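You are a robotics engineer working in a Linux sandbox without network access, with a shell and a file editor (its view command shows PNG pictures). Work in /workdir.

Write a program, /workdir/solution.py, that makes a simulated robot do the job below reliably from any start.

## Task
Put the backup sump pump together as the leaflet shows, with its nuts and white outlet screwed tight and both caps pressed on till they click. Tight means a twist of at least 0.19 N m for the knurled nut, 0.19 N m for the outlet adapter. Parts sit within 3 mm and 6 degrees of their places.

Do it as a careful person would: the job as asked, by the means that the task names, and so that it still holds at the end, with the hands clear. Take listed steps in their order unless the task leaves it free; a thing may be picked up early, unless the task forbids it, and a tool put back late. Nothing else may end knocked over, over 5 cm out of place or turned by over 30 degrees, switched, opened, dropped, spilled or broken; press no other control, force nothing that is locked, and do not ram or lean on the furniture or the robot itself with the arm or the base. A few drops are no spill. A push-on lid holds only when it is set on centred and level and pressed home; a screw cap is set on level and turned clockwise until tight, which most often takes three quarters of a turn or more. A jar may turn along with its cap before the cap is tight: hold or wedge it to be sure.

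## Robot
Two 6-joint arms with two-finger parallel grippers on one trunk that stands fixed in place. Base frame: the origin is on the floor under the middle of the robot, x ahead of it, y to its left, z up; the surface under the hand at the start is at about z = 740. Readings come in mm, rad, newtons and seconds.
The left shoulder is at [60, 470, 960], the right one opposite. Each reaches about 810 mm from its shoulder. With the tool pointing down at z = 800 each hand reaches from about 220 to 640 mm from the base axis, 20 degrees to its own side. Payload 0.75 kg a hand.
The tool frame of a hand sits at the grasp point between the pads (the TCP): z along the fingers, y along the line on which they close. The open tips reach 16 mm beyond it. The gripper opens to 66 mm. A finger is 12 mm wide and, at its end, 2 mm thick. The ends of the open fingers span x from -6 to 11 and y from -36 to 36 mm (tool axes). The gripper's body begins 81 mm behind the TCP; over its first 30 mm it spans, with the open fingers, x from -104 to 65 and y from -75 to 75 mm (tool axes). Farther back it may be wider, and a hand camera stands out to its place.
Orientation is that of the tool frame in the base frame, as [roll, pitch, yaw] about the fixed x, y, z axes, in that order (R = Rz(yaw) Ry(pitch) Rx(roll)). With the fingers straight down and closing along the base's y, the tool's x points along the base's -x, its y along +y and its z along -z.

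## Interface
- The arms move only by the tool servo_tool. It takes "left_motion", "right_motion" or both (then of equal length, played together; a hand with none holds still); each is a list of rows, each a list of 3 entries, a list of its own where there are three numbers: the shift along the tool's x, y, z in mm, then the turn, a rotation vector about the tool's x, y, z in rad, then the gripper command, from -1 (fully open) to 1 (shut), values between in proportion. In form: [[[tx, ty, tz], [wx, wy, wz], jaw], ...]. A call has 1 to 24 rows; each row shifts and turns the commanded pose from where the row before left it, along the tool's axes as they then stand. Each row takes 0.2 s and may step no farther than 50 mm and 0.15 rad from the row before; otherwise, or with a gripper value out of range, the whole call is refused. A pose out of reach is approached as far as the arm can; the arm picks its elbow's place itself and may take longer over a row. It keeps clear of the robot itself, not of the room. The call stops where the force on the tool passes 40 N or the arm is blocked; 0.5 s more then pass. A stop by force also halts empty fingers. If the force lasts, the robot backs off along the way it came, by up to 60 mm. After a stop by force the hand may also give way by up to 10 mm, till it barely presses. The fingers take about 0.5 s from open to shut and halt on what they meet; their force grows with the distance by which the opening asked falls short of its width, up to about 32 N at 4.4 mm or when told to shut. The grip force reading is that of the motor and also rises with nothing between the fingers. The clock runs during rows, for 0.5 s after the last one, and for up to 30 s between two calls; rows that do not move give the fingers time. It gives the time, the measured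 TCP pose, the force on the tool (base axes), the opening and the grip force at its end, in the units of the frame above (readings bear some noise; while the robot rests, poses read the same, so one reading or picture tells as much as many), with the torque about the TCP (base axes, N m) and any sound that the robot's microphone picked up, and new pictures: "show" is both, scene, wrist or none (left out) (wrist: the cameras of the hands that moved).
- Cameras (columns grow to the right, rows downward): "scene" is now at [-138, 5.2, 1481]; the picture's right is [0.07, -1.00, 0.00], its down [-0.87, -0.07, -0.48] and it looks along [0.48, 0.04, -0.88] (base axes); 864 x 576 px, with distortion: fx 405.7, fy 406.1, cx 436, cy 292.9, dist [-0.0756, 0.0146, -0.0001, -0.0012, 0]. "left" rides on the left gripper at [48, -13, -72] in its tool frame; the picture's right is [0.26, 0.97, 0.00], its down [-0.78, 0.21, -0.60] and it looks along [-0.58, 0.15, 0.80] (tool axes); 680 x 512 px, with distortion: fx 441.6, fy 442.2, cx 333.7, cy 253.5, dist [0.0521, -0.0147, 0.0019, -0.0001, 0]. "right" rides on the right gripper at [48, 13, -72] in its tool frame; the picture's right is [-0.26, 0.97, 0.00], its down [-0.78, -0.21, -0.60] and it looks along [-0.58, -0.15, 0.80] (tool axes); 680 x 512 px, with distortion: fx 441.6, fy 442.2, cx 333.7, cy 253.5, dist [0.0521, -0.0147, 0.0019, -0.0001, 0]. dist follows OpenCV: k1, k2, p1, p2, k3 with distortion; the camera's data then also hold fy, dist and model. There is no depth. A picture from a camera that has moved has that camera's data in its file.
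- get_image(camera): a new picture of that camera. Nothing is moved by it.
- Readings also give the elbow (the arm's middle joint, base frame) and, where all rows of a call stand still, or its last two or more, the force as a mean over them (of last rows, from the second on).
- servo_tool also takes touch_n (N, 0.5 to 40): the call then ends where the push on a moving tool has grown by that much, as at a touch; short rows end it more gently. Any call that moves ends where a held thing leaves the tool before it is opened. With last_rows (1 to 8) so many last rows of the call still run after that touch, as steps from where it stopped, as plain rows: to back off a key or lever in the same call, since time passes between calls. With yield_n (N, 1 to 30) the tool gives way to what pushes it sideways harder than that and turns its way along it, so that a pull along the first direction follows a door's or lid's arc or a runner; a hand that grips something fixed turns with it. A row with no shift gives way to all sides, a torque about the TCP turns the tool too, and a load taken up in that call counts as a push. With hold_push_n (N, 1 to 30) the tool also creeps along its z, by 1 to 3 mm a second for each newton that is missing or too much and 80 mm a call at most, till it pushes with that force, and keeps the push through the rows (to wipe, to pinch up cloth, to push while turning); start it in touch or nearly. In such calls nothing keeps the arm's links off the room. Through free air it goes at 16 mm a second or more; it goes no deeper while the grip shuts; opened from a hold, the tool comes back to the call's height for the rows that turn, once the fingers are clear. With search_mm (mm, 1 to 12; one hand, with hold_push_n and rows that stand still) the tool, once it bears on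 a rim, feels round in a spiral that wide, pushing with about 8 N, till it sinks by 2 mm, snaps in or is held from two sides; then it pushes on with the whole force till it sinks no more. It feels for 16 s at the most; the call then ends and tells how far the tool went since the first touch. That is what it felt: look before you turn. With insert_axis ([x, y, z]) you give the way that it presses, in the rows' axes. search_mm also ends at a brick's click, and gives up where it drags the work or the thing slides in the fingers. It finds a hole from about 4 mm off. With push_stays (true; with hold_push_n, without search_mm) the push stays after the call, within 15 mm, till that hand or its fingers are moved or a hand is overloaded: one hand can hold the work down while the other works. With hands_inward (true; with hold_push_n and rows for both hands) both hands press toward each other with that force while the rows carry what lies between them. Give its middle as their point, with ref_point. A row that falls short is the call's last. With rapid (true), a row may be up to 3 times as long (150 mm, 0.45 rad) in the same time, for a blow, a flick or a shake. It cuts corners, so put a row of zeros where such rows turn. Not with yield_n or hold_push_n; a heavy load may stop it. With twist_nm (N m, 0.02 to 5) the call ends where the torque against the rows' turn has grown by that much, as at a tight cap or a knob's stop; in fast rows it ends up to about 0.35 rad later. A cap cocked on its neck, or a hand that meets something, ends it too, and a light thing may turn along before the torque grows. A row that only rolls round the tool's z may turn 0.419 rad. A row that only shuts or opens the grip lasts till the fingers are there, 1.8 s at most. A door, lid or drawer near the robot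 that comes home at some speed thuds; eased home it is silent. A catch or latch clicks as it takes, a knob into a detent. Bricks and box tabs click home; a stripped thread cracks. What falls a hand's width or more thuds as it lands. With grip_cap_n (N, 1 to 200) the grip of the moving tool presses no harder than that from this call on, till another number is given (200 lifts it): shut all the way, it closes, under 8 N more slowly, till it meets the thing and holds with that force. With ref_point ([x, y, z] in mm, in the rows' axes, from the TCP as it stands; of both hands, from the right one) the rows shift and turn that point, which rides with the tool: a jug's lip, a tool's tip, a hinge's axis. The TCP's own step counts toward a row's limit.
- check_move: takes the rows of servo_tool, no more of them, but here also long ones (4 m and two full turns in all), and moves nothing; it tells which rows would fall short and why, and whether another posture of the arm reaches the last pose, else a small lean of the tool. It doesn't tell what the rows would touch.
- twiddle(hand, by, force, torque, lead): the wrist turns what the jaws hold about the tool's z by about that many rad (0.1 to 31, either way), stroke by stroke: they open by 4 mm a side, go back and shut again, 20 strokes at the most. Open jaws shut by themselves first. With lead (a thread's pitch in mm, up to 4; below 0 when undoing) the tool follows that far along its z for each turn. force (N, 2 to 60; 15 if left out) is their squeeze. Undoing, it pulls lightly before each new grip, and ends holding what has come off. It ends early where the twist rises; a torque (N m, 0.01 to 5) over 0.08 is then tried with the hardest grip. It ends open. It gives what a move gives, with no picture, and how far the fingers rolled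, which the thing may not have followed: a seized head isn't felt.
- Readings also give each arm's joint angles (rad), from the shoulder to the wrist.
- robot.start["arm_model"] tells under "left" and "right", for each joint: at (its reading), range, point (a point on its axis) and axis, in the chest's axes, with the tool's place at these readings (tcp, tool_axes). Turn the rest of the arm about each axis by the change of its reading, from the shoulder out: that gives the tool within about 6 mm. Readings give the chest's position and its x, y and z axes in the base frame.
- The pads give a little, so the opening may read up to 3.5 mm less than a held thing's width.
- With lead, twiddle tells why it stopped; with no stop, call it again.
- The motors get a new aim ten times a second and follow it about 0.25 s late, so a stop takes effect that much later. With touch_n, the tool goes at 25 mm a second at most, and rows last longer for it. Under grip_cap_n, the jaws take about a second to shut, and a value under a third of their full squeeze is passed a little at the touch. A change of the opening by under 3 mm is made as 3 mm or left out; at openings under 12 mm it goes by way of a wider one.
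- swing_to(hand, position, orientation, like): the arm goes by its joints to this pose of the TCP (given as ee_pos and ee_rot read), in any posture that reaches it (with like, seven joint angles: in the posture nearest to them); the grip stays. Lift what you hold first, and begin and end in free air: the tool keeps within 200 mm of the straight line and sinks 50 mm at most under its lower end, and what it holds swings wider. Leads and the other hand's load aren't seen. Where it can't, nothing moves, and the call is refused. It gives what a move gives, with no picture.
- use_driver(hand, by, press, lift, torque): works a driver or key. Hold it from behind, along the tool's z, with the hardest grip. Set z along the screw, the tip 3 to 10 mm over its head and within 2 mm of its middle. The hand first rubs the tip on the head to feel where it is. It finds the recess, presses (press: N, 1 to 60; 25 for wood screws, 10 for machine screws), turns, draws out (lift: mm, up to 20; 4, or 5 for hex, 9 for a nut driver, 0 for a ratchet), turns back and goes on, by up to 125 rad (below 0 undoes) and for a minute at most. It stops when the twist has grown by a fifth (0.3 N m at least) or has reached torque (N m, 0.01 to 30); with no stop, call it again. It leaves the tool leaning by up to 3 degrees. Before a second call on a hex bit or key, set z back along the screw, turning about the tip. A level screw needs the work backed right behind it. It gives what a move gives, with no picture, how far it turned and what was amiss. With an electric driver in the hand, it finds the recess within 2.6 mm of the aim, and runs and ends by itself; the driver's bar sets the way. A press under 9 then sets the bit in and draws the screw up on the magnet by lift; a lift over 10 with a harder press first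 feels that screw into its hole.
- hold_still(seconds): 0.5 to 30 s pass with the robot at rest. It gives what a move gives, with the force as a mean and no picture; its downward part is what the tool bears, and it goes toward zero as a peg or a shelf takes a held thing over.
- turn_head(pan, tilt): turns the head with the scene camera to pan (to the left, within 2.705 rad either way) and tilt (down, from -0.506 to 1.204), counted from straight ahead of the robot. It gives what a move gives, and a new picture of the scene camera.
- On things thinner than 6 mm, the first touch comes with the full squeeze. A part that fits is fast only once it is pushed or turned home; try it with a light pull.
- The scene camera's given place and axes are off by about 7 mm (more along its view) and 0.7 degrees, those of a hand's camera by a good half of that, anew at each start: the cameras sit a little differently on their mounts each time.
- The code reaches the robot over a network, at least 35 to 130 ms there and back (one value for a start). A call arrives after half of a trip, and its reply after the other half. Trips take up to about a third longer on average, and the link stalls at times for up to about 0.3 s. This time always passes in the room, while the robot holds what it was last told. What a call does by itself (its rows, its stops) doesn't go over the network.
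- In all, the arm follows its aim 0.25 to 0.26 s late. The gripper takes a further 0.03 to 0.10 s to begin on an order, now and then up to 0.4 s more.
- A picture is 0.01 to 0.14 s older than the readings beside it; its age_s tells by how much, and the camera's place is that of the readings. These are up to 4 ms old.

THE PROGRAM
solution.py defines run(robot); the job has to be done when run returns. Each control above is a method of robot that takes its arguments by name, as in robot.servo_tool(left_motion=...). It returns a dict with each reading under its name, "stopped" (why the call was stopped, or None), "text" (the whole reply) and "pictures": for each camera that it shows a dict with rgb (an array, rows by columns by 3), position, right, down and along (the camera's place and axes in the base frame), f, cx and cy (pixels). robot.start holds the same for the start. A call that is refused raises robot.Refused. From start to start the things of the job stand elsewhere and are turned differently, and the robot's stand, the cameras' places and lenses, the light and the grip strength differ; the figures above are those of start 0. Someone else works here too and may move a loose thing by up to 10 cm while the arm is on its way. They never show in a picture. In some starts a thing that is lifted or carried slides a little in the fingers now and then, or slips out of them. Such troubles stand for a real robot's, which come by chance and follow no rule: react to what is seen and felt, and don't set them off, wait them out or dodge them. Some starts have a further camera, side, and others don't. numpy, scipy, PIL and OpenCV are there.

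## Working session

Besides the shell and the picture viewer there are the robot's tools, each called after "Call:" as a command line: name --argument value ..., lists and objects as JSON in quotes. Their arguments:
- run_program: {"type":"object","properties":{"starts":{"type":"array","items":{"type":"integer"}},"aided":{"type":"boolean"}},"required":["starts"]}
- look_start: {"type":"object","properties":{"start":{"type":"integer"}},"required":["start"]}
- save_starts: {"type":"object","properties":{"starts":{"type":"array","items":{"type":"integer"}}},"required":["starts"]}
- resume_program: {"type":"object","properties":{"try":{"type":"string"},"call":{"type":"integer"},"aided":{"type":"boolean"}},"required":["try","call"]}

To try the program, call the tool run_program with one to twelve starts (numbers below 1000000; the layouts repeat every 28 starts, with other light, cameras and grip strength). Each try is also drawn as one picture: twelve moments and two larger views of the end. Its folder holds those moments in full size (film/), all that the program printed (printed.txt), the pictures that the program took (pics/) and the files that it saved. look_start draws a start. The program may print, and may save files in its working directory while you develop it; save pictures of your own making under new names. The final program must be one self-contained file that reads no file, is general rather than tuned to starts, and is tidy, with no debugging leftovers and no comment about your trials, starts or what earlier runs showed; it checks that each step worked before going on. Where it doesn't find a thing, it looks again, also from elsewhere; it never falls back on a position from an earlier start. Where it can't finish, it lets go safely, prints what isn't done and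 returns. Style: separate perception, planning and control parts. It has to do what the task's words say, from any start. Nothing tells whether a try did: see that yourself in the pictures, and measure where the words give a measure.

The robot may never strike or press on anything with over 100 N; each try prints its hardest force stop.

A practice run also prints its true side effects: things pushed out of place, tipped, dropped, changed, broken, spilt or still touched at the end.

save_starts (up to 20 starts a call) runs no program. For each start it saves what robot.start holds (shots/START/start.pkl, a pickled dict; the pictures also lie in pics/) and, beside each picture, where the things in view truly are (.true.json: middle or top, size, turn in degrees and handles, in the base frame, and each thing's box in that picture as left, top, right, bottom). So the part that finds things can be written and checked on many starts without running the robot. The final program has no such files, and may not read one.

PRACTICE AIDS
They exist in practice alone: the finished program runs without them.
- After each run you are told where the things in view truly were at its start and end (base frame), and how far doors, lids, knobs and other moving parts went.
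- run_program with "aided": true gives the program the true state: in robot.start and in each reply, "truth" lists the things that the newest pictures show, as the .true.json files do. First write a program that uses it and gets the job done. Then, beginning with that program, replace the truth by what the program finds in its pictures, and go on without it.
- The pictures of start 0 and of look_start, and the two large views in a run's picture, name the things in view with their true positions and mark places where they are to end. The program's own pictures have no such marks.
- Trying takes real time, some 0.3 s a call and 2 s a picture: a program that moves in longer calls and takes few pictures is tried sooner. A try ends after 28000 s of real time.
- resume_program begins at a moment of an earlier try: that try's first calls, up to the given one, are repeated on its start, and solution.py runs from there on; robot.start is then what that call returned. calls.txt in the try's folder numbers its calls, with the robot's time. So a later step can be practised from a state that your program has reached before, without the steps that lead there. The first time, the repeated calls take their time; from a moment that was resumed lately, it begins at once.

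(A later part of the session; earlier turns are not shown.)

```bash
cd /workdir/dev/src; cat 40_world.py 45_bench.py
```

```text
# ======================================================================================
# Perception: one estimate of the arms' errors and of where all things are
# ======================================================================================

class ArmModel:
    """How an arm's true pose differs from its readings."""
    OFFSETS, SAG, BASE, WOBBLE, MOUNT = (slice(6 * i, 6 * i + 6) for i in range(5))
    SPREADS = np.r_[np.radians([1.5, 1.5, 2, 3, 2.5, 2]), np.radians([0, 0.08, 0.12, 0.5, 0.5, 0]),
                    [3.0] * 3, [0.008] * 3, [0.8] * 3, [0.004] * 3, [0.25] * 3, [0.002] * 3]

    def __init__(self, hand, slot):
        self.hand, self.slot = hand, slot
        self.errors = np.zeros(len(self.SPREADS))
        self.mount = nominal_mount(hand)
        self.joints, self.width = None, OPEN
        self.bench_tone, self.window = None, None

    def base(self):
        return shift(SHOULDER[self.hand]) @ from_twist(self.errors[self.BASE])

    def bend(self, joints):
        return self.errors[self.OFFSETS] + self.errors[self.SAG] * gravity_torques(joints)

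    def frames(self, joints):
        frames = [self.base() @ frame for frame in link_frames(joints + self.bend(joints))]
        return frames[:6] + [frames[6] @ from_twist(self.errors[self.WOBBLE])]

    def tool(self, joints=None):
        return self.frames(self.joints if joints is None else joints)[6]

    def camera_on_tool(self):
        return self.mount @ from_twist(self.errors[self.MOUNT])

    def camera(self):
        return self.tool() @ self.camera_on_tool()

    def readings_for(self, tool):
        """Joint readings at which the tool truly has this pose, and how far the elbow is then bent."""
        true = joints_for(inverse(self.base()) @ tool @ inverse(from_twist(self.errors[self.WOBBLE])))
        joints = true - self.bend(true - self.errors[self.OFFSETS])
        return joints, np.minimum(true[..., 2], joints[..., 2]) - ELBOW_STRAIGHT

    def locate(self, size):
        """The tool's pose, and its twist in the base frame for each of the estimate's errors."""
        frames = self.frames(self.joints)
        axes = np.array([adjoint(frame)[:, 3 + axis] for frame, axis in zip(frames, JOINT_AXES)]).T
        jacobian = np.zeros((6, size))
        jacobian[:, self.slot] = np.hstack([axes, axes * gravity_torques(self.joints), adjoint(self.base()),
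                                            adjoint(frames[6]), np.zeros((6, 6))])
        return frames[6], jacobian

    def correct(self, change):
        self.errors += change[self.slot]


class Thing:
    """A part or a piece of furniture. Its pose is given in the frame of what carries it, if anything does."""

    def __init__(self, name, slot):
        self.name, self.shape, self.slot = name, SHAPES[name], slot
        self.carrier, self.local = None, None
        self.misses = 0

    @property
    def known(self):
        return self.local is not None and (self.carrier is None or self.in_hand or self.carrier.known)

    @property
    def pose(self):
        if self.carrier is None:
            return self.local
        return (self.carrier.tool() if self.in_hand else self.carrier.pose) @ self.local

    @property
    def in_hand(self):
        return isinstance(self.carrier, ArmModel)

    @property
    def place(self):
        return self.pose[:3, 3]

    def locate(self, size):
        base, jacobian = self.carrier.locate(size) if self.carrier else (np.eye(4), np.zeros((6, size)))
        jacobian[:, self.slot] += adjoint(base @ self.local)
        return base @ self.local, jacobian

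    def correct(self, change):
        if self.local is not None:
            self.local = self.local @ from_twist(change[self.slot])


def spread_of(across, up, tilt, yaw):
    """Covariance of a pose whose errors are given along and about the level and the upright axes."""
    return np.diag(np.square([across, across, up, tilt, tilt, yaw]))


def turned(covariance, pose):
    """A covariance given in the axes that hold a pose, in the pose's own axes."""
    axes = np.kron(np.eye(2), pose[:3, :3])
    return axes.T @ covariance @ axes


class World:
    """A Kalman filter over the arms' errors and the things' poses, fed by the edges in the pictures."""

    def __init__(self, names):
        count = len(ArmModel.SPREADS)
        self.arms = {hand: ArmModel(hand, slice(i * count, (i + 1) * count)) for i, hand in enumerate(SIDE)}
        self.things = [Thing(name, slice(2 * count + 6 * i, 2 * count + 6 * i + 6)) for i, name in enumerate(names)]
        self.covariance = np.diag(np.r_[ArmModel.SPREADS, ArmModel.SPREADS, np.ones(6 * len(names))] ** 2)
        self.size = len(self.covariance)

    def __getitem__(self, name):
        return next(thing for thing in self.things if thing.name == name)

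    def known(self, but=()):
        return [thing for thing in self.things if thing.known and thing not in but]

    def put(self, thing, pose, covariance, carrier=None):
        """Start a thing's estimate anew at a pose in the base frame, with a covariance in the base frame's axes."""
        base = np.eye(4) if carrier is None else carrier.locate(self.size)[0]
        thing.carrier, thing.local, thing.misses = carrier, inverse(base) @ pose, 0
        self.covariance[thing.slot], self.covariance[:, thing.slot] = 0, 0
        self.loosen(thing, covariance)

    def loosen(self, thing, covariance):
        self.covariance[thing.slot, thing.slot] += turned(covariance, thing.pose)

    def let_slide(self, thing, size=1.0):
        """Allow for a held thing's sliding and swivelling between the pads."""
        motion = adjoint(inverse(thing.local) @ lift(FINGERTIP - 6)) * (0.3, 0.08, 0.3, 0.003, 0.01, 0.003) * size
        self.covariance[thing.slot, thing.slot] += motion @ motion.T

    def spin(self, thing, rotation):
        """Take a thing as turned in its own frame."""
        axes = np.eye(self.size)
        axes[thing.slot, thing.slot] = adjoint(inverse(rotation))
        thing.local, self.covariance = thing.local @ rotation, axes @ self.covariance @ axes.T

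    def lose(self, thing):
        thing.carrier = thing.local = None

    def moved(self, hand, joints, width):
        """Take new readings. The part of the error that no model explains changes with the distance gone."""
        arm = self.arms[hand]
        gone = 0 if arm.joints is None else norm((joints - arm.joints) * (1, 1, 1, 0.7, 0.7, 0.4))
        arm.joints, arm.width = joints, width
        if gone > 0.003:
            keep = 0.96 * np.exp(-gone / 0.7)
            index = np.arange(self.size)[arm.slot][arm.WOBBLE]
            arm.errors[arm.WOBBLE] *= keep
            self.covariance[index] *= keep
            self.covariance[:, index] *= keep
            self.covariance[index, index] += (1 - keep ** 2) * arm.SPREADS[arm.WOBBLE] ** 2

    def seen_from(self, hand, thing):
        """A thing's pose in a camera's frame, and that pose's twist for each of the estimate's errors."""
        arm = self.arms[hand]
        tool, motion = arm.locate(self.size)
        camera = tool @ arm.camera_on_tool()
        motion[:, arm.slot][:, arm.MOUNT] = adjoint(camera)
        pose, jacobian = thing.locate(self.size)
        return inverse(camera) @ pose, adjoint(inverse(pose)) @ (jacobian - motion)

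    def scene(self, hand, but=()):
        to_camera = inverse(self.arms[hand].camera())
        return [(thing.shape, to_camera @ thing.pose) for thing in self.known(but)]

    def absorb(self, hand, thing, fit):
        total = np.zeros(self.size)
        for _ in range(3):
            pose, jacobian = self.seen_from(hand, thing)
            link = self.covariance @ jacobian.T
            gain = link @ np.linalg.inv(np.eye(6) + fit.information @ jacobian @ link)
            change = gain @ (fit.information @ (to_twist(inverse(pose) @ fit.pose) + jacobian @ total) + fit.pull) - total
            total += change
            for member in [*self.arms.values(), *self.things]:
                member.correct(change)
        self.covariance -= gain @ fit.information @ link.T
        self.covariance = (self.covariance + self.covariance.T) / 2

    def develop(self, hand, picture):
        """Mask the hands in a picture and take the bench top's colour from it."""
        arm, other = self.arms[hand], self.arms[OTHER[hand]]
        picture.hide_fingers(arm.camera_on_tool(), arm.width)
        if norm(other.tool()[:3, 3] - arm.tool()[:3, 3]) < 250:
            spheres = hand_spheres(other.hand, other.width)
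            picture.hide_balls(carry(inverse(arm.camera()) @ other.tool(), spheres[:, :3]), spheres[:, 3])
        pixels = picture.grid(8).reshape(-1, 2)
        rays, tone = picture.rays(pixels), picture.at(picture.tone, pixels)
        x, y, _ = self.on_plane(hand, rays, TABLE).T
        bare = picture.at(picture.free, pixels) & (cast_scene(self.scene(hand), rays)[1] < 0)
        bare &= (x > 240) & (x < 850) & (y > -460) & (y < 680) & (tone[:, 1] - tone[:, 2] > 0.15) & (tone[:, 0] > 3.9)
        if arm.bench_tone is not None:
            bare &= norm((tone - arm.bench_tone)[:, 1:]) < 0.12
        if bare.mean() > 0.04:
            tone = tone[bare][::3]
            support = (norm((tone[:, None] - tone[::4]) * (0.2, 1, 1)) < 0.05).sum(1)
            arm.bench_tone = np.median(tone[norm((tone - tone[support.argmax()]) * (0.2, 1, 1)) < 0.07], 0)
        picture.bench = np.median(tone, 0) if arm.bench_tone is None else arm.bench_tone
        return picture

    def on_plane(self, hand, rays, height):
        camera = self.arms[hand].camera()
        rays = rays @ camera[:3, :3].T
        return camera[:3, 3] + rays * (height - camera[2, 3]) / np.minimum(rays[:, 2:], -1e-3)

    def shown_area(self, hand, picture, thing):
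        """Roughly how many pixels of a thing the picture should show."""
        hull = carry(inverse(self.arms[hand].camera()) @ thing.pose, thing.shape.hull)
        pixels = picture.project(hull)
        shown = (hull[:, 2] > 20) & picture.at(picture.free, pixels)
        return cv2.contourArea(cv2.convexHull(pixels[shown].astype(np.float32))) * shown.mean() if shown.any() else 0.0

    def measure(self, hand, picture, thing, reach=None):
        """Fit a thing to a picture, searching as far as it may be off; None if too little of it shows."""
        pose, jacobian = self.seen_from(hand, thing)
        prior = jacobian @ self.covariance @ jacobian.T + spread_of(0.05, 0.05, 1e-3, 1e-3)
        others, match = self.scene(hand, [thing]), match_edges if thing.name in PLAIN else match_colours
        doubt = reach / 3.5 if reach else twist_for_offset(picture, thing.shape, pose, prior, np.zeros(2))[1]
        cover = match(picture, thing.shape, pose, others, min(3.5 * doubt, 90) if doubt > 1.5 else 0)
        if cover.area < max(60, doubt ** 2):
            return None
        start = twist_for_offset(picture, thing.shape, pose, prior, cover.offset)[0]
        fit = fit_edges(picture, thing.shape, pose, prior, others, start, 3 + 1.5 * doubt)
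        return fit and (fit, match(picture, thing.shape, fit.pose, others))

    def track(self, hand, picture, thing, least=0.52):
        """Refine the estimate by a thing in a picture. True if it is there, False if not, None if it can't be told."""
        measured = self.measure(hand, picture, thing)
        if measured is None:
            return None
        fit, cover = measured
        note('       ', thing.name, 'q%.2f c%.2f s%.0f n%d sh%.2f' % (fit.quality, cover.score, fit.surprise, fit.count, cover.share))
        if fit.quality < least or fit.quality + 0.5 * min(cover.score, 0.7) < 0.87 or fit.surprise > 30:
            return False if cover.share > 0.6 and fit.count > 15 else None
        self.absorb(hand, thing, fit)
        return True

    def state(self):
        return (self.covariance.copy(), [arm.errors.copy() for arm in self.arms.values()],
                [thing.local for thing in self.things])

    def restore(self, state):
        self.covariance = state[0].copy()
        for arm, errors in zip(self.arms.values(), state[1]):
            arm.errors = errors.copy()
        for thing, local in zip(self.things, state[2]):
            thing.local = local

    def regain(self, hand, picture, thing):
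        """Look farther round for a thing that may have been pushed or may have slid."""
        before, loose = self.state(), thing.carrier is not None or thing.name == 'ring'
        for size in (3.0, 9.0):
            if thing.in_hand:
                self.let_slide(thing, 2.5 * size)
            else:
                self.loosen(thing, spread_of(size, size * loose, 0.025 * size * loose, 0.015 * size))
            if self.track(hand, picture, thing, 0.66):
                thing.misses = 0
                return True
            self.restore(before)
        return False

    def observe(self, hand, picture, wanted=None, most=7):
        """Refine the estimate by the wanted things and the largest others in a picture. Returns those that were seen.

        If many then disagree, the thing that was fitted first may have misled, and is tried last instead.
        """
        areas = {thing: self.shown_area(hand, picture, thing) * (0.1 if thing.name in PLAIN else 1) for thing in self.known()}
        order = sorted((thing for thing in areas if areas[thing] > 5), key=areas.get, reverse=True)
        order = [thing for rank, thing in enumerate(order) if wanted is None or rank < most or thing in wanted]
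        before, tries = self.state(), []
        for _ in range(3):
            self.restore(before)
            verdicts = {thing: self.track(hand, picture, thing) for thing in order}
            seen, missed = ([thing for thing in order if verdicts[thing] is value] for value in (True, False))
            tries.append((len(seen) - len(missed), self.state(), seen, missed))
            if not seen or len(missed) < max(2, len(seen) / 2):
                break
            order.append(order.pop(order.index(seen[0])))
        _, state, seen, missed = max(tries, key=lambda attempt: attempt[0])
        self.restore(state)
        for thing in seen + missed:
            thing.misses = thing.misses + 1 if thing in missed else 0
        return seen


# ======================================================================================
# Perception: finding things and the free bench top
# ======================================================================================

# The material by which a part is found, and two circles (radius, height) between which it shows.
BADGES = {
    'housing': ('dark', (68, 8), (68, 44)), 'impeller': ('yellow', (33, 3), (20, 7)), 'ring': ('red', (49, 2), (49, 5)),
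    'motor': ('green', (50, 5), (24, 55)), 'nut': ('steel', (10, 17), (6, 17)), 'poppet': ('blue', (9, 10), (3, 34)),
    'adapter': ('white', (22, 6), (19, 44)), 'riser': ('grey', (13, 8), (13, 72)), 'rod': ('brass', (1, 25), (1, 128)),
    'bumper': ('dark', (8, 3), (8, 13)), 'float': ('orange', (19, 8), (19, 44)), 'cap': ('dark', (20, 4), (19, 18)),
    'stop': ('red', (7, 3), (7, 17)),
}


def circle(radius, height, count=8):
    return radius * heading(np.arange(count) * 2 * np.pi / count) + (0, 0, height)


def unexplained(world, hand, picture):
    """Map of the pixels that show neither the fingers nor a known thing."""
    taken = np.zeros(picture.free.shape, np.uint8)
    for shape, pose in world.scene(hand):
        picture.mark(taken, carry(pose, shape.hull), 2)
    return picture.free & (taken == 0)


def likely_places(world, hand, picture, thing, level):
    """Places at this level where the picture has the colour of an upright part, with bench top round it."""
    material, low, high = BADGES[thing.name]
    outer, hollow = thing.shape.solids[0, 3], thing.name == 'ring'
    body, around = np.vstack([circle(*ring) for ring in np.linspace(low, high, 3)]), circle(1.15 * outer + 7, 0, 12)
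    colour = picture.likeness(MATERIALS.index(material)) * unexplained(world, hand, picture)
    pixels = picture.grid(3 if outer < 15 else 5).reshape(-1, 2)
    pixels = pixels[picture.at(cv2.blur(colour, (161, 161) if hollow else (13, 13)), pixels) > (0.02 if hollow else 0.2)]
    places = world.on_plane(hand, picture.rays(pixels), level + body[:, 2].mean()) - (0, 0, body[:, 2].mean())
    places = places[norm(places - world.arms[hand].camera()[:3, 3]) < 750]

    def mean(layer, points):
        return picture.at(layer, picture.project(carry(inverse(world.arms[hand].camera()), places[:, None] + points))).mean(1)

    score = mean(colour, body) * (1 - mean(colour, around)) * np.minimum(1, mean(picture.likeness(0), around) / 0.35)
    best = []
    while len(best) < 3 and len(score) and score.max() > 0.4:
        best.append(places[score.argmax()])
        score = score * (norm(places - best[-1]) > outer + 15)
    return best


def likely_yaws(picture, shape, pose):
    """Turns about its axis that bring a shape's side bodies onto their colours, best first."""
    sides = [face for face in shape.faces if norm(face[:2]) > 30 and face[2] == face[4] and face[5] > face[3]]
    points = np.vstack([circle(0.7 * r, (z0 + z1) / 2) + (x, y, 0) for x, y, r, z0, _, z1, _ in sides])
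    weights = np.repeat([face[2] for face in sides], 8)
    yaws = np.radians(np.arange(0, 360, 2.0))
    score = picture.at(picture.likeness(shape.materials[0]), picture.project(carry(pose @ turn(Z, yaws), points))) @ weights
    score = ndimage.gaussian_filter1d(score, 1.5, mode='wrap')
    peaks = np.flatnonzero(score == ndimage.maximum_filter1d(score, 41, mode='wrap'))
    return yaws[peaks[np.argsort(-score[peaks])][:2]]


def turn_motor_by_pins(world, hand, picture, motor):
    """Of the three turns that fit the motor's lugs, adopt the one that has its pins where the picture shows them."""
    poses = inverse(world.arms[hand].camera()) @ motor.pose @ turn(Z, np.radians([0, 120, 240]))
    pixels = picture.project(carry(poses, np.vstack([circle(1.5, 72) + (x, y, 0) for x, y in PINS])))
    brass = 1 - picture.at(picture.likeness(MATERIALS.index('dark')), pixels).mean(1)
    if picture.at(picture.free, pixels).all() and brass.max() > max(0.6, brass[0] + 0.2):
        world.spin(motor, turn(Z, np.radians(120 * brass.argmax())))


def adopt(world, hand, picture, thing, poses, covariance, reach):
    """Try a thing at each of these poses and keep the one that the picture bears out best, if any."""
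    trials = []
    for pose in poses:
        for _ in range(3):
            world.put(thing, pose, covariance)
            fit, cover = world.measure(hand, picture, thing, reach) or (None, None)
            if not fit or cover.score < 0.5 or cover.on_bench < 0.3 or fit.quality < 0.35:
                break
            note('      ?', thing.name, pose[:3, 3], 'q%.2f c%.2f s%.0f n%d sh%.2f b%.2f' % (fit.quality, cover.score, fit.surprise, fit.count, cover.share, cover.on_bench))
            if fit.quality > 0.7 and fit.surprise < 25 and cover.share > (0.55 if fit.count > 150 else 0.8):
                trials.append((fit.quality + cover.score, pose, fit))
                break
            found = world.arms[hand].camera() @ fit.pose
            pose = shift((*found[:2, 3], pose[2, 3])) @ turn(Z, bearing(found[:3, 0]))
    if not trials:
        world.lose(thing)
        return False
    _, pose, fit = max(trials, key=lambda trial: trial[0])
    world.put(thing, pose, covariance)
    world.absorb(hand, thing, fit)
    return True


def find_standing(world, hand, picture, thing):
    """Look for a part that stands on the bench; the ring may lie on its rest or half off it."""
    level, up, tilt = {'ring': (TABLE + 9, 5.0, 0.15), 'rod': (TABLE + 4, 1.0, 0.015)}.get(thing.name, (TABLE, 0.3, 0.003))
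    camera = world.arms[hand].camera()
    for place in likely_places(world, hand, picture, thing, level):
        poses, reach = [shift(place)], 4 + 0.1 * thing.shape.radius * picture.lens[0, 0] / norm(place - camera[:3, 3])
        if not thing.shape.round:
            poses = shift(place) @ turn(Z, likely_yaws(picture, thing.shape, inverse(camera) @ shift(place)))
        if adopt(world, hand, picture, thing, poses, spread_of(80, up, tilt, 0.01 if thing.shape.round else 0.3), reach):
            return True
    return False


def find_rack(world, hand, picture):
    """Look round the rod for the rack that it stands in. The shaft, which is hard to see, stands at the other end."""
    rack, shaft, foot = world['rack'], world['shaft'], np.r_[world['rod'].place[:2], TABLE]
    poses = shift(foot) @ turn(Z, np.radians(np.arange(0, 360, 2.0))) @ shift((-IN_RACK['rod'][0], 0, 0))
    top = np.array([(x, y, 22) for x in range(-40, 81, 10) for y in (-15, 15)], float)
    brightness = [picture.at(picture.tone[..., 0], picture.project(carry(inverse(world.arms[hand].camera()) @ poses, points)))
                  for points in (top, top * (1, 1.7, 1))]
    score = np.clip(brightness[0] - brightness[1], 0, 0.3).mean(1) + 0.2 * np.exp(-((brightness[0] - picture.bench[0] - 0.3) / 0.15) ** 2).mean(1)
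    if adopt(world, hand, picture, rack, poses[[score.argmax()]], spread_of(10, 0.3, 0.003, 0.1), 6) and not shaft.known:
        world.put(shaft, rack.pose @ shift(IN_RACK['shaft']), spread_of(0.6, 0.6, 0.015, 0.01), rack)


def find_missing(world, hand, picture, least=0.0):
    """Look for the things of at least this radius that have no known place, large ones first. Returns those found."""
    missing, failed = [thing for thing in world.things if thing.local is None and thing.shape.radius > least], {'rack', 'shaft'}
    for thing in sorted(missing, key=lambda thing: -thing.shape.radius):
        if thing.name not in failed and not find_standing(world, hand, picture, thing):
            failed.add(thing.name)
    if world['rod'].known and not world['rack'].known:
        find_rack(world, hand, picture)
    return [thing for thing in missing if thing.known]


def well_shown(picture, placed):
    """Whether a small part at each of these points of the camera's frame would show whole and large enough."""
    if 'inner' not in picture.maps:
        picture.maps['inner'] = cv2.erode(picture.free.astype(np.uint8), np.ones((41, 41))) > 0
    return (placed[..., 2] > 100) & (norm(placed) < 520) & picture.at(picture.maps['inner'], picture.project(placed))


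class Bench:
    """A map of the bench top from above. Whatever lies behind or beside the top that was seen is taken as a wall."""
    CELL, LOW, HIGH = 6.0, np.array([150.0, -780.0]), np.array([930.0, 840.0])

    def __init__(self):
        cells = np.stack(np.meshgrid(*map(np.arange, self.LOW, self.HIGH, [self.CELL] * 2), indexing='ij'), -1)
        self.points = np.concatenate([cells, np.full(cells.shape[:2] + (1,), TABLE)], -1)
        self.views, self.votes, self.searched, self.margin, self.bare = np.zeros((5, *cells.shape[:2]))
        self.rest = None
        self.room = np.full(cells.shape[:2], 1e3)

    def add(self, world, hand, picture):
        placed = carry(inverse(world.arms[hand].camera()), self.points)
        pixels = picture.project(placed)
        shown = (placed[..., 2] > 50) & (norm(placed) < 800) & picture.at(unexplained(world, hand, picture), pixels)
        tone = picture.at(picture.tone, pixels) - picture.bench
        self.views += shown
        self.votes += shown & (norm(tone[..., 1:]) < 0.06) & (np.abs(tone[..., 0] + 0.15) < 0.65)
        self.searched += well_shown(picture, placed)

    def update(self, world):
        top = ndimage.binary_opening(self.votes > 0.4 * self.views)
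        if self.rest is None and world['ring'].known:
            self.rest = world['ring'].place
        self.bare = ndimage.distance_transform_edt(ndimage.binary_closing(top)) * self.CELL
        if self.rest is not None:
            self.bare = np.minimum(self.bare, norm(self.points - self.rest) - 85)
        for thing in world.known():
            top |= norm(self.points - thing.place) < thing.shape.radius + 35
        top = ndimage.binary_closing(top, iterations=4)
        regions = ndimage.label(top)[0]
        top = ndimage.binary_fill_holes(regions == np.bincount(regions[top], minlength=1).argmax())
        open_ahead = np.maximum.accumulate(top[::-1])[::-1] & (np.maximum.accumulate(top, 0) <= top)
        walls = ndimage.binary_opening(~top & ~open_ahead, iterations=2)
        self.top, self.tall = top, walls  # dev
        self.margin = ndimage.distance_transform_edt(top) * self.CELL
        self.room = (ndimage.distance_transform_edt(~walls) - ndimage.distance_transform_edt(walls)) * self.CELL

    def at(self, layer, points):
        index = np.clip(np.rint((points[..., :2] - self.LOW) / self.CELL), 0, np.array(layer.shape) - 1).astype(int)
        return layer[index[..., 0], index[..., 1]]

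    def interest(self, near=None):
        """How much each cell is worth a look: on or just past the known top, seldom seen, and near a lost thing's place."""
        beyond = ndimage.distance_transform_edt((self.margin == 0)) * self.CELL
        worth = np.where(self.margin > 0, 1, (self.views == 0) * (beyond < 120)) * 0.3 ** self.searched
        return worth if near is None else worth * (0.02 + np.exp(-(norm(self.points - near) / 130) ** 4))
```

```bash
cd /workdir/dev/src; cat 50_plan.py
```

```text
# ======================================================================================
# Planning: holds, free space and paths
# ======================================================================================

JOINT_LOW = np.array([-2.9, -1.6, 0.0, -2.8, 0.4, -2.9])
JOINT_HIGH = np.array([2.9, 1.15, 2.9, 2.8, 2.1, 2.9])
LEAST_BEND = 0.28
EASY_TORQUE, LIFTING_TORQUE = 11.5, 12.7
DECK = (178.0, 885.0)
LEANS = np.radians([0, 10, 19, 27, 34, 41, 48, 54, -15, -30, -45])
SPINS = turn(Z, np.arange(24) * np.pi / 12)


@dataclass
class Grip:
    """The fingers meet a part this high, this far from their tips and this far from its axis.

    A part that is to be handed over may be taken at one of the lower heights.
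    """
    width: float
    height: float
    depth: float
    offset: float = 0.0
    play: float = 20.0
    lower: tuple = ()
    mass: float = 0.0

    @property
    def opening(self):
        return min(self.width + self.play, OPEN)

    def fits(self, width):
        """Whether fingers that have shut to this width hold the part."""
        return abs(width + 1 - self.width) < 4

    def holds(self, leans=LEANS, spins=SPINS, height=None, tilt=0.0):
        """Tool poses in the part's frame, for each lean and side and for each spin about the part's axis."""
        pinch = shift(self.depth * UP - PAD_TIP)
        sides = (self.offset, -self.offset) if self.offset else (0,)
        return np.array([spins @ shift((0, y, height or self.height)) @ turn(X, -np.sign(y) * tilt) @ pointing(0, lean) @ pinch
                         for lean in leans for y in sides])


GRIPS = {
    'housing': Grip(35, 35, 9, offset=58.5, play=18),
    'shaft': Grip(8, 65, 9, lower=(32, 40)), 'impeller': Grip(24, 40, 10), 'ring': Grip(7.3, 4, 3.5, offset=49.3, play=16),
    'motor': Grip(56, 45, 13, mass=0.72), 'nut': Grip(24.4, 11.5, 5.5), 'poppet': Grip(11.8, 33, 5.5), 'adapter': Grip(43, 37, 9),
    'riser': Grip(33.4, 62, 13, lower=(22,)), 'rod': Grip(8, 118, 11, lower=(50, 75)), 'bumper': Grip(22, 9, 5.5),
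    'float': Grip(48, 33, 11), 'cap': Grip(49.4, 10.5, 6.5), 'stop': Grip(20.8, 10.5, 6.5),
}


def part_spheres(shape, pose):
    """Small spheres on the rims of a part's solids."""
    points = [(x, y, z) + radius * direction for x, y, _, radius, low, high in shape.solids
              for z in np.linspace(low, high, 2 + int((high - low) / 25))
              for direction in heading(np.linspace(0, 2 * np.pi, 4 + int(radius / 3), endpoint=False))]
    return np.c_[carry(pose, np.array(points)), np.zeros(len(points))]


def padded(spheres):
    """Radii of a hand's spheres, with an allowance that grows away from the fingertips."""
    return spheres[:, 3] + 0.035 * norm(spheres[:, :3] - FINGERTIP * UP)


class Space:
    """What a hand has to keep clear of: bodies (shape, pose), and the other hand if that is named."""

    def __init__(self, world, bench, but=(), extra=(), other=None):
        self.world, self.bench, self.other = world, bench, other
        self.bodies = [(thing.shape, thing.pose) for thing in world.known(but) if not thing.in_hand] + list(extra)

    def distance(self, points, limit=70.0):
        """Signed distance of points from all things, the bench top, the tall furniture and the robot's deck."""
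        x, _, z = points.T
        nearest = np.minimum(z - TABLE + 3, corner_distance(x - DECK[0], z - DECK[1]))
        nearest = np.minimum(nearest, self.bench.at(self.bench.room, points))
        for shape, pose in self.bodies:
            hull = carry(pose, shape.hull)
            near = np.flatnonzero(((points > hull.min(0) - limit) & (points < hull.max(0) + limit)).all(1))
            nearest[near] = np.minimum(nearest[near], shape.distance(carry(inverse(pose), points[near])))
        if self.other:
            arm = self.world.arms[self.other]
            spheres, local = hand_spheres(self.other, arm.width), carry(inverse(arm.tool()), points)
            near = np.flatnonzero(norm(local) < 300)
            nearest[near] = np.minimum(nearest[near], (cdist(local[near], spheres[:, :3]) - padded(spheres)).min(1))
        return nearest

    def clearance(self, tools, spheres):
        """The least gap of the spheres at each tool pose."""
        centres = carry(tools, spheres[:, :3])
        return (self.distance(centres.reshape(-1, 3)).reshape(centres.shape[:-1]) - padded(spheres)).min(-1)

    def posture_cost(self, hand, tools):
        """How awkward the arm is at each tool pose; infinite if out of reach."""
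        joints, bend = self.world.arms[hand].readings_for(tools)
        cost = (6 * np.maximum(0, 0.6 - bend) + 2 * np.maximum(0, 0.8 - joints[..., 4]) + 0.5 * joints[..., 3] ** 2
                + 0.12 * joints[..., 5] ** 2 + 1.2 * tilt_of(tools @ turn(Y, np.pi)))
        reached = (bend > LEAST_BEND) & ((joints > JOINT_LOW) & (joints < JOINT_HIGH)).all(-1)
        return np.where(reached, cost, np.inf)

    def cost(self, hand, tools, width, rise, mass=0.0):
        """Cost of being at each tool pose, and that much above it, with the fingers this wide; infinite if it can't be."""
        cost = np.maximum(self.posture_cost(hand, tools), self.posture_cost(hand, lift(rise) @ tools))
        if mass:
            cost += 2.5 * np.maximum(0, shoulder_torque(self.world.arms[hand].readings_for(tools)[0], mass) - EASY_TORQUE)
        reached = np.isfinite(cost)
        cost[reached] += gap_cost(self.clearance(tools[reached], hand_spheres(hand, width)))
        return cost


def gap_cost(gap):
    return np.where(gap > 0.5, 0.35 * np.maximum(0, 7 - gap), 20 - 5 * gap) + np.where(gap > -2, 0, np.inf)


def cheapest(cost):
    return np.unravel_index(np.argmin(cost), np.shape(cost))


def between(start, end, step, angle=0.1):
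    """Poses along the straight way from one pose to another, without the first."""
    offset, twist = end[:3, 3] - start[:3, 3], to_twist(inverse(start) @ end)
    count = int(max(norm(offset) / step, norm(twist[3:]) / angle)) + 1
    return np.array([shift(offset * k) @ start @ from_twist(np.r_[0, 0, 0, twist[3:] * k])
                     for k in np.arange(1, count + 1) / count])


def within_reach(arm, tool):
    """A tool pose, drawn towards the shoulder as far as the arm needs."""
    inward = heading(bearing(SHOULDER[arm.hand] - spot(tool, (0, 0, -HAND_LENGTH))))
    options = shift(np.outer(np.arange(0, 200, 2.0), inward)) @ tool
    return options[np.argmax(arm.readings_for(options)[1] > 0.6 * LEAST_BEND)]


def plan_path(space, arm, goal, spheres):
    """Joint readings along a way to a tool pose: direct if that is clear, else up, over and down."""
    start, best = arm.tool(), (-np.inf, None)
    for height in (0, 800, 830, 870, 910, 950, 1000, 1060):
        up, over = (within_reach(arm, lift(max(0.0, height - tool[2, 3])) @ tool) for tool in (start, goal))
        rising, sinking = (arm.readings_for(between(a, b, 25))[0] for a, b in ((start, up), (over, goal)))
        first, last = rising[-1], arm.readings_for(over)[0]
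        count = int(np.abs((last - first) * (1.6, 1.6, 1.2, 1, 1, 0.8)).max() / 0.05) + 1
        joints = np.vstack([rising, np.linspace(first, last, count + 1)[1:], sinking])
        tools = arm.tool(joints)
        from_ends = np.minimum(norm(tools[:, :3, 3] - start[:3, 3]), norm(tools[:, :3, 3] - goal[:3, 3]))
        gaps = space.clearance(np.array([start, *tools]), spheres)
        wanted = np.minimum(min(gaps[0], gaps[-1]) - 2 + 0.12 * from_ends, 28)
        spare = (gaps[1:] - wanted).min()
        best = max(best, (spare, joints), key=lambda option: option[0])
        if spare >= 0:
            break
    return best[1]


FIRST_VIEWS = (((470, 300), 350, -0.1, 1.3), ((640, 220), 430, 0.2, 0.5), ((600, -50), 450, 0.3, -0.3),
               ((330, -50), 420, 0.0, 0.6), ((340, 170), 400, -0.25, -0.7))


def viewing(hand, targets, distance, lean, spin):
    """Tool poses from which the hand's camera has these points in view, above the gap between the fingers."""
    sight = spot(nominal_mount(hand), unit(np.array([0, -0.25, 1])) * distance)
    return shift(targets) @ pointing(bearing(targets - SHOULDER[hand]), lean) @ turn(Z, spin * SIDE[hand]) @ shift(-sight)


def best_view(space, hand, window, interest):
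    """The tool pose whose picture, masked like the window, shows most of what is of interest; and how much."""
    points, weights = space.bench.points[::4, ::4].reshape(-1, 3), interest[::4, ::4].ravel()
    points, weights = (values[weights > 0.02 * weights.max()] for values in (points, weights))
    targets = space.bench.points[8::14, 8::14].reshape(-1, 3)
    ways = itertools.product((300, 400), (-0.3, 0.1, 0.5), (-0.7, 0.3, 1.3))
    tools = np.concatenate([viewing(hand, targets, *way) for way in ways])
    tools = tools[space.posture_cost(hand, tools) < 3]
    tools = tools[space.clearance(tools, hand_spheres(hand, OPEN)) > 25]
    gains = well_shown(window, carry(inverse(tools @ nominal_mount(hand)), points)) @ weights
    return gains.max(), tools[gains.argmax()]


# ======================================================================================
# Planning: how each part gets to its seat
# ======================================================================================

RESTAGING, HANDING_OVER = 5.0, 7.0
STROKE_STEP = np.radians(5)
MEETING_PLACE = np.array([370.0, 0.0, 990.0])


@dataclass
class Seat:
    """A part's place in the frame of the part that takes it, with heights above that place.

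    At the entry the two parts first meet, and at the release the fingers let go. A part with a pitch is then screwed
    down, and one that clicks is pressed on.
    """
    name: str
    base: str
    place: tuple
    entry: float
    release: float = 0.0
    pitch: float = 0.0
    clicks: bool = False


SEATS = [
    Seat('shaft', 'housing', (0, 0, 6), 18), Seat('impeller', 'shaft', (0, 0, 18), 58),
    Seat('ring', 'housing', (0, 0, 46), 4, 4), Seat('motor', 'housing', (0, 0, 52), 32),
    *[Seat('nut', 'housing', (x, y, 72), 12, 6, pitch=1.0) for x, y in STUDS],
    Seat('poppet', 'housing', (*OUTLET, 36), 18), Seat('adapter', 'housing', (*OUTLET, 50), 12, 7, pitch=2.2),
    Seat('riser', 'adapter', (0, 0, 25), 22), Seat('rod', 'housing', (*SOCKET, 8), 22),
    Seat('bumper', 'rod', (0, 0, 22), 113, 4), Seat('float', 'rod', (0, 0, 36), 99),
    Seat('cap', 'motor', (0, 0, 62), 11, 3, clicks=True), Seat('stop', 'rod', (0, 0, 125), 10, 2, clicks=True),
]


@dataclass
class Leg:
    """One carry of a part: the hand, its pose in the part's frame, and where to: 'goal', 'bench' or 'hand'."""
    cost: float
    hand: str = None
    hold: np.ndarray = None
    to: str = 'goal'
    site: np.ndarray = None


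def blindness(hand, holds):
    """Cost of holds in which the hand's camera doesn't see the foot of the part."""
    x, y, z = np.moveaxis(inverse(holds @ nominal_mount(hand))[..., :3, 3], -1, 0)
    return 8 * np.clip(np.abs(np.arctan2(y, z)) - 0.42, 0, 0.3)


def delivery_costs(space, thing, goal, rise):
    """For each hand and each of a part's usual holds, the cost of bringing the part down to a goal."""
    grip = GRIPS[thing.name]
    holds = grip.holds()
    costs = np.array([space.cost(hand, goal @ holds, grip.width + 8, rise, grip.mass) + blindness(hand, holds[:, :1]) for hand in SIDE])
    return np.broadcast_to(costs.min(-1, keepdims=True), costs.shape) if thing.shape.round else costs


def plan_leg(space, thing, to_go, spots=()):
    """The first carry of the cheapest route to a goal, by way of free spots on the bench if that is cheaper."""
    grip = GRIPS[thing.name]
    holds = grip.holds()

    def costs(site):
        return np.array([space.cost(hand, site @ holds, grip.opening, 40, grip.mass) for hand in SIDE])

    taking, target = costs(thing.pose), np.full(to_go.shape, -1)
    sites = [site @ spin for site in spots for spin in (SPINS[:1] if thing.shape.round else SPINS[::3])]
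    if sites and (taking + to_go).min() > to_go.min() + RESTAGING:
        tables = np.array([costs(site) for site in spots])
        tables = (tables.min(-1, keepdims=True) if thing.shape.round else
                  np.array([np.roll(table, -k, -1) for table in tables for k in range(0, len(SPINS), 3)]))
        for _ in range(2):
            onward = tables + (tables + to_go).min((1, 2, 3), keepdims=True) + RESTAGING
            target, to_go = np.where(onward.min(0) < to_go, onward.argmin(0), target), np.minimum(onward.min(0), to_go)
    best = cheapest(taking + to_go)
    leg = Leg((taking + to_go)[best], list(SIDE)[best[0]], holds[best[1:]])
    if target[best] >= 0:
        leg.to, leg.site = 'bench', sites[target[best]]
    return leg


def plan_meeting(space, thing, giver, given, to_go):
    """How the other hand takes a part out of the giver's hold: the cost, the part's pose in the air and the new hold."""
    grip, taker = GRIPS[thing.name], OTHER[giver]
    cost = to_go[list(SIDE).index(taker)].ravel()
    holds, cost = grip.holds().reshape(-1, 4, 4)[np.isfinite(cost)], cost[np.isfinite(cost)]
    giving, taking = hand_spheres(giver, grip.width + 12), hand_spheres(taker, grip.opening)
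    gaps = np.full(len(holds), np.inf)
    for giver_back, taker_back in ((0, 0), (0, 25), (0, 55), (25, 0), (55, 0)):
        centres = carry(holds @ lift(-taker_back), taking[:, :3]).reshape(-1, 3)
        distances = cdist(centres, carry(given @ lift(-giver_back), giving[:, :3])) - padded(giving)
        gaps = np.minimum(gaps, (distances.min(1).reshape(len(holds), len(taking)) - padded(taking)).min(1))
    cost = cost + gap_cost(gaps - 2)
    best = np.argsort(cost)[:30]
    if not len(best) or np.isinf(cost[best[0]]):
        return np.inf, None, None
    aims = np.concatenate([pointing(np.arange(12) * np.pi / 6, lean) for lean in (0.25, 0.6, 0.95, 1.3)])
    tools = (shift(MEETING_PLACE) @ aims[:, None] @ SPINS[::2]).reshape(-1, 4, 4)
    tools = tools[space.posture_cost(giver, tools) < 5]
    takers = tools[:, None] @ inverse(given) @ holds[best]
    crossing = sum(np.maximum(0, 70 - SIDE[hand] * spot(poses, -HAND_LENGTH * UP)[..., 1])
                   for hand, poses in ((giver, tools[:, None]), (taker, takers)))
    total = (space.posture_cost(giver, tools)[:, None] + cost[best] + 0.05 * crossing
             + np.maximum(space.posture_cost(taker, takers), space.posture_cost(taker, takers @ lift(-70))))
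    offer, hold = cheapest(total)
    return total.min(), tools[offer] @ inverse(given), holds[best[hold]]


def plan_handover(space, thing, to_go):
    """The cheapest way to pick a part up so that the other hand can take it over."""
    grip, options = GRIPS[thing.name], []
    for hand, height in itertools.product(SIDE, grip.lower):
        holds = grip.holds(height=height)
        costs = space.cost(hand, thing.pose @ holds, grip.opening, 40)
        options += [(row.min(), hand, circuit[row.argmin()]) for row, circuit in zip(costs, holds) if np.isfinite(row.min())]
    legs = [Leg(cost + HANDING_OVER + plan_meeting(space, thing, hand, hold, to_go)[0], hand, hold, 'hand')
            for cost, hand, hold in options]
    return min(legs, key=lambda leg: leg.cost, default=Leg(np.inf))


def free_spots(space, thing, remoteness, count=8):
    """Poses on the bare bench top with room for the fingers, the least remote first."""
    if thing.name in IN_RACK:
        return []
    points = space.bench.points[::3, ::3].reshape(-1, 3)
    points = points[space.bench.at(space.bench.bare, points) > thing.shape.radius + 14]
    for shape, pose in space.bodies:
        for x, y, _, radius, _, top in shape.solids:
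            room = radius + thing.shape.radius + 16 + 0.25 * min(pose[2, 3] + top - TABLE, 160)
            points = points[norm((points - spot(pose, (x, y, 0)))[:, :2]) > room]
    spots = []
    while len(points) and len(spots) < count:
        spots.append(points[remoteness(points).argmin()])
        points = points[norm(points - spots[-1]) > 55]
    return [shift(place) for place in spots]


def reach_to(points):
    """Level distances of points from the left and the right shoulder."""
    return np.array([norm((points - shoulder)[..., :2]) for shoulder in SHOULDER.values()])


def plan_route(space, thing, goal, rise):
    """The first carry on the cheapest of all routes to a goal."""
    to_go = delivery_costs(space, thing, goal, rise)
    leg = plan_leg(space, thing, to_go, free_spots(space, thing, lambda points: reach_to(points).max(0)))
    if leg.cost > to_go.min() + HANDING_OVER + 4:
        leg = min(leg, plan_handover(space, thing, to_go), key=lambda option: option.cost)
    note('leg', thing.name, leg.hand, leg.to, leg.cost, 'goal', to_go.min((1, 2)), 'lean', leg.hold is not None and np.degrees(np.pi - tilt_of(leg.hold)))
    return leg


def plan_slide(space, arm, thing):
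    """The shift along the bench top that brings a heavy part to where the arm that holds it can lift it."""
    grip, tool = GRIPS[thing.name], arm.tool()
    spheres = np.vstack([hand_spheres(arm.hand, grip.width), part_spheres(thing.shape, thing.local)])
    directions = heading(bearing(SHOULDER[arm.hand] - thing.place) + np.radians(np.arange(-45, 46, 15)))
    offsets = directions[:, None] * np.arange(0, 200, 10.0)[:, None]
    tools = shift(offsets) @ tool
    gaps = space.clearance(lift(12) @ tools, spheres)
    free = np.minimum.accumulate(gaps, 1) > min(gaps[0, 0] - 1, 6)
    cost = np.maximum(shoulder_torque(arm.readings_for(tools)[0], grip.mass), LIFTING_TORQUE) + 0.002 * norm(offsets)
    return offsets[cheapest(np.where(free, cost, np.inf))]


def best_spin(space, hand, thing, site, rise):
    """The turn about its axis with which a held part is best brought to a site; None if there is no way."""
    spins = turn(Z, np.arange(48) * np.pi / 24) if thing.shape.round else SPINS[:1]
    cost = space.cost(hand, site @ spins @ inverse(thing.local), GRIPS[thing.name].width + 8, rise)
    return spins[cost.argmin()] if np.isfinite(cost.min()) else None


def plan_stroke(space, name, site):
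    """The hand and the tool poses, in the site's frame, of the widest clockwise stroke on a screw part; and its cost."""
    grip, options = GRIPS[name], []
    holds = grip.holds(LEANS[:4], turn(Z, -np.arange(72) * STROKE_STEP)) @ shift((1.5, 0, 0))
    for hand, circuit in itertools.product(SIDE, holds):
        cost = space.cost(hand, site @ circuit, grip.width + 7, 15)
        order = np.roll(np.arange(len(circuit)), -cost.argmax())
        runs, count = ndimage.label(cost[order] < 5.5)
        for run in (order[runs == label] for label in range(1, count + 1)):
            run = run[max(0, len(run) - 29) // 2:][:29]
            options.append((40 / len(run) + 0.5 * cost[run].mean() + 6 * tilt_of(circuit[0] @ turn(Y, np.pi)), hand, circuit[run]))
    return min(options, key=lambda option: option[0], default=(np.inf, None, None))


# ======================================================================================
# Planning: drawing the housing within reach
# ======================================================================================

TUG, TUG_SKEWS, TUG_REACH = 28.0, np.radians([-26, 0, 26]), 695.0
SCREW_REACH, CARRY_REACH = 580.0, 555.0


def plan_drag(world, bench):
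    """The cheapest series of tugs (hand, direction, pose) on the housing, and the parts that are in its way.

    The housing is too heavy to lift, and a hand can only draw it roughly towards its own shoulder.
    """
    housing = world['housing']
    things = world.known([housing])
    discs = np.array([(*spot(thing.pose, (x, y, 0)), radius + (24 if thing.shape.radius < 45 else 8), index)
                      for index, thing in enumerate(things) for x, y, _, radius, _, _ in thing.shape.solids]
                     + [(*bench.rest, 72, len(things))])
    prices = [{'rack': np.inf, 'ring': np.inf, 'shaft': np.inf, 'rod': np.inf, 'motor': 5.0}.get(thing.name, 1.5) for thing in things]
    prices, axes = prices + [np.inf], housing.pose[:3, :2]
    screws = np.vstack([STUDS, OUTLET]) @ axes.T

    def depths(place):
        local = (discs[:, :3] - place) @ axes
        return discs[:, 3] - housing.shape.distance(np.c_[local, np.full(len(local), 10.0)])

    def awkwardness(place):
        return ((np.maximum(0, reach_to(place + screws).min(0) - SCREW_REACH) ** 2).sum() / 150
                + np.maximum(0, reach_to(place).min(0) - 520) * 0.01
                + np.maximum(0, reach_to(place)[np.argmin(reach_to(world['motor'].place))] - CARRY_REACH) ** 2 / 200)

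    allowed = np.maximum(depths(housing.place) + 1, 0)
    routes = [(0.0, housing.place, (), frozenset())]
    best = (awkwardness(housing.place), (), frozenset())
    for _ in range(10):
        onward = {}
        for (cost, place, tugs, blockers), hand, skew in itertools.product(routes, SIDE, TUG_SKEWS):
            direction = heading(bearing(SHOULDER[hand] - place) + skew)
            there = place + TUG * direction
            if norm((place - SHOULDER[hand])[:2]) > TUG_REACH or bench.at(bench.margin, there) < 80:
                continue
            met = frozenset(discs[depths(there) > allowed, 4].astype(int)) - blockers
            cost += 0.4 + 0.3 * abs(skew) + sum(prices[index] for index in met) + 0.7 * bool(tugs and tugs[-1][0] != hand)
            cell = (hand, *np.rint(there[:2] / 12))
            if cost < min(best[0], onward.get(cell, (np.inf,))[0]):
                onward[cell] = (cost, there, tugs + ((hand, direction, shift(there - housing.place) @ housing.pose),), blockers | met)
        routes = list(onward.values())
        best = min([best] + [(cost + awkwardness(place), *rest) for cost, place, *rest in routes], key=lambda option: option[0])
    return best[1], [things[index] for index in best[2]]


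def plan_clearing(world, bench, thing, tugs):
    """The carry that takes a part out of the housing's way, towards the hand that will need it."""
    housing, seat = world['housing'], next(seat for seat in SEATS if seat.name == thing.name)
    way = [(housing.shape, shift(offset) @ pose) for _, _, pose in tugs for offset in 22 * heading(np.arange(4) * np.pi / 2)]
    tower = {'adapter': OUTLET, 'rod': SOCKET}.get(seat.base, seat.place[:2])
    user = np.argmin(reach_to(spot(tugs[-1][2], (*tower, 0))))
    spots = free_spots(Space(world, bench, [thing], way), thing,
                       lambda points: norm(points - thing.place) + 3 * np.maximum(0, reach_to(points)[user] - 560), 6)
    space, legs = Space(world, bench), []
    for rank, site in enumerate(spots):
        site = site @ turn(Z, bearing(thing.pose[:3, 0]))
        leg = plan_leg(space, thing, delivery_costs(Space(world, bench, [thing]), thing, site, 40))
        legs.append(Leg(leg.cost + 0.5 * rank, leg.hand, leg.hold, 'bench', site))
    return min(legs, key=lambda leg: leg.cost, default=Leg(np.inf))


def plan_tug(space, hand, direction, last=None):
    """The hold on the chamber's wall for a tug in a direction, best like the last one; None if there is none."""
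    housing, grip = space.world['housing'], GRIPS['housing']
    holds = np.concatenate([grip.holds(np.radians(np.arange(-30, 31, 10)), turn(Z, np.arange(48) * np.pi / 24), tilt=tilt)
                            for tilt in (0.07, 0.15)]).reshape(-1, 4, 4)
    tools = housing.pose @ holds
    askew = 1 - unit((spot(tools, PAD_TIP) - housing.place) * (1, 1, 0)) @ direction
    cost = (space.cost(hand, tools, grip.opening, 40) + 14 * askew + 12 * np.abs(tools[:, 2, 1])
            + 4 * np.maximum(0, 1.1 - space.world.arms[hand].readings_for(tools)[1]))
    if last is not None:
        cost += 1.0 * (np.abs(holds - last).max((1, 2)) > 1e-6)
    return holds[cost.argmin()] if cost.min() < 20 else None
```

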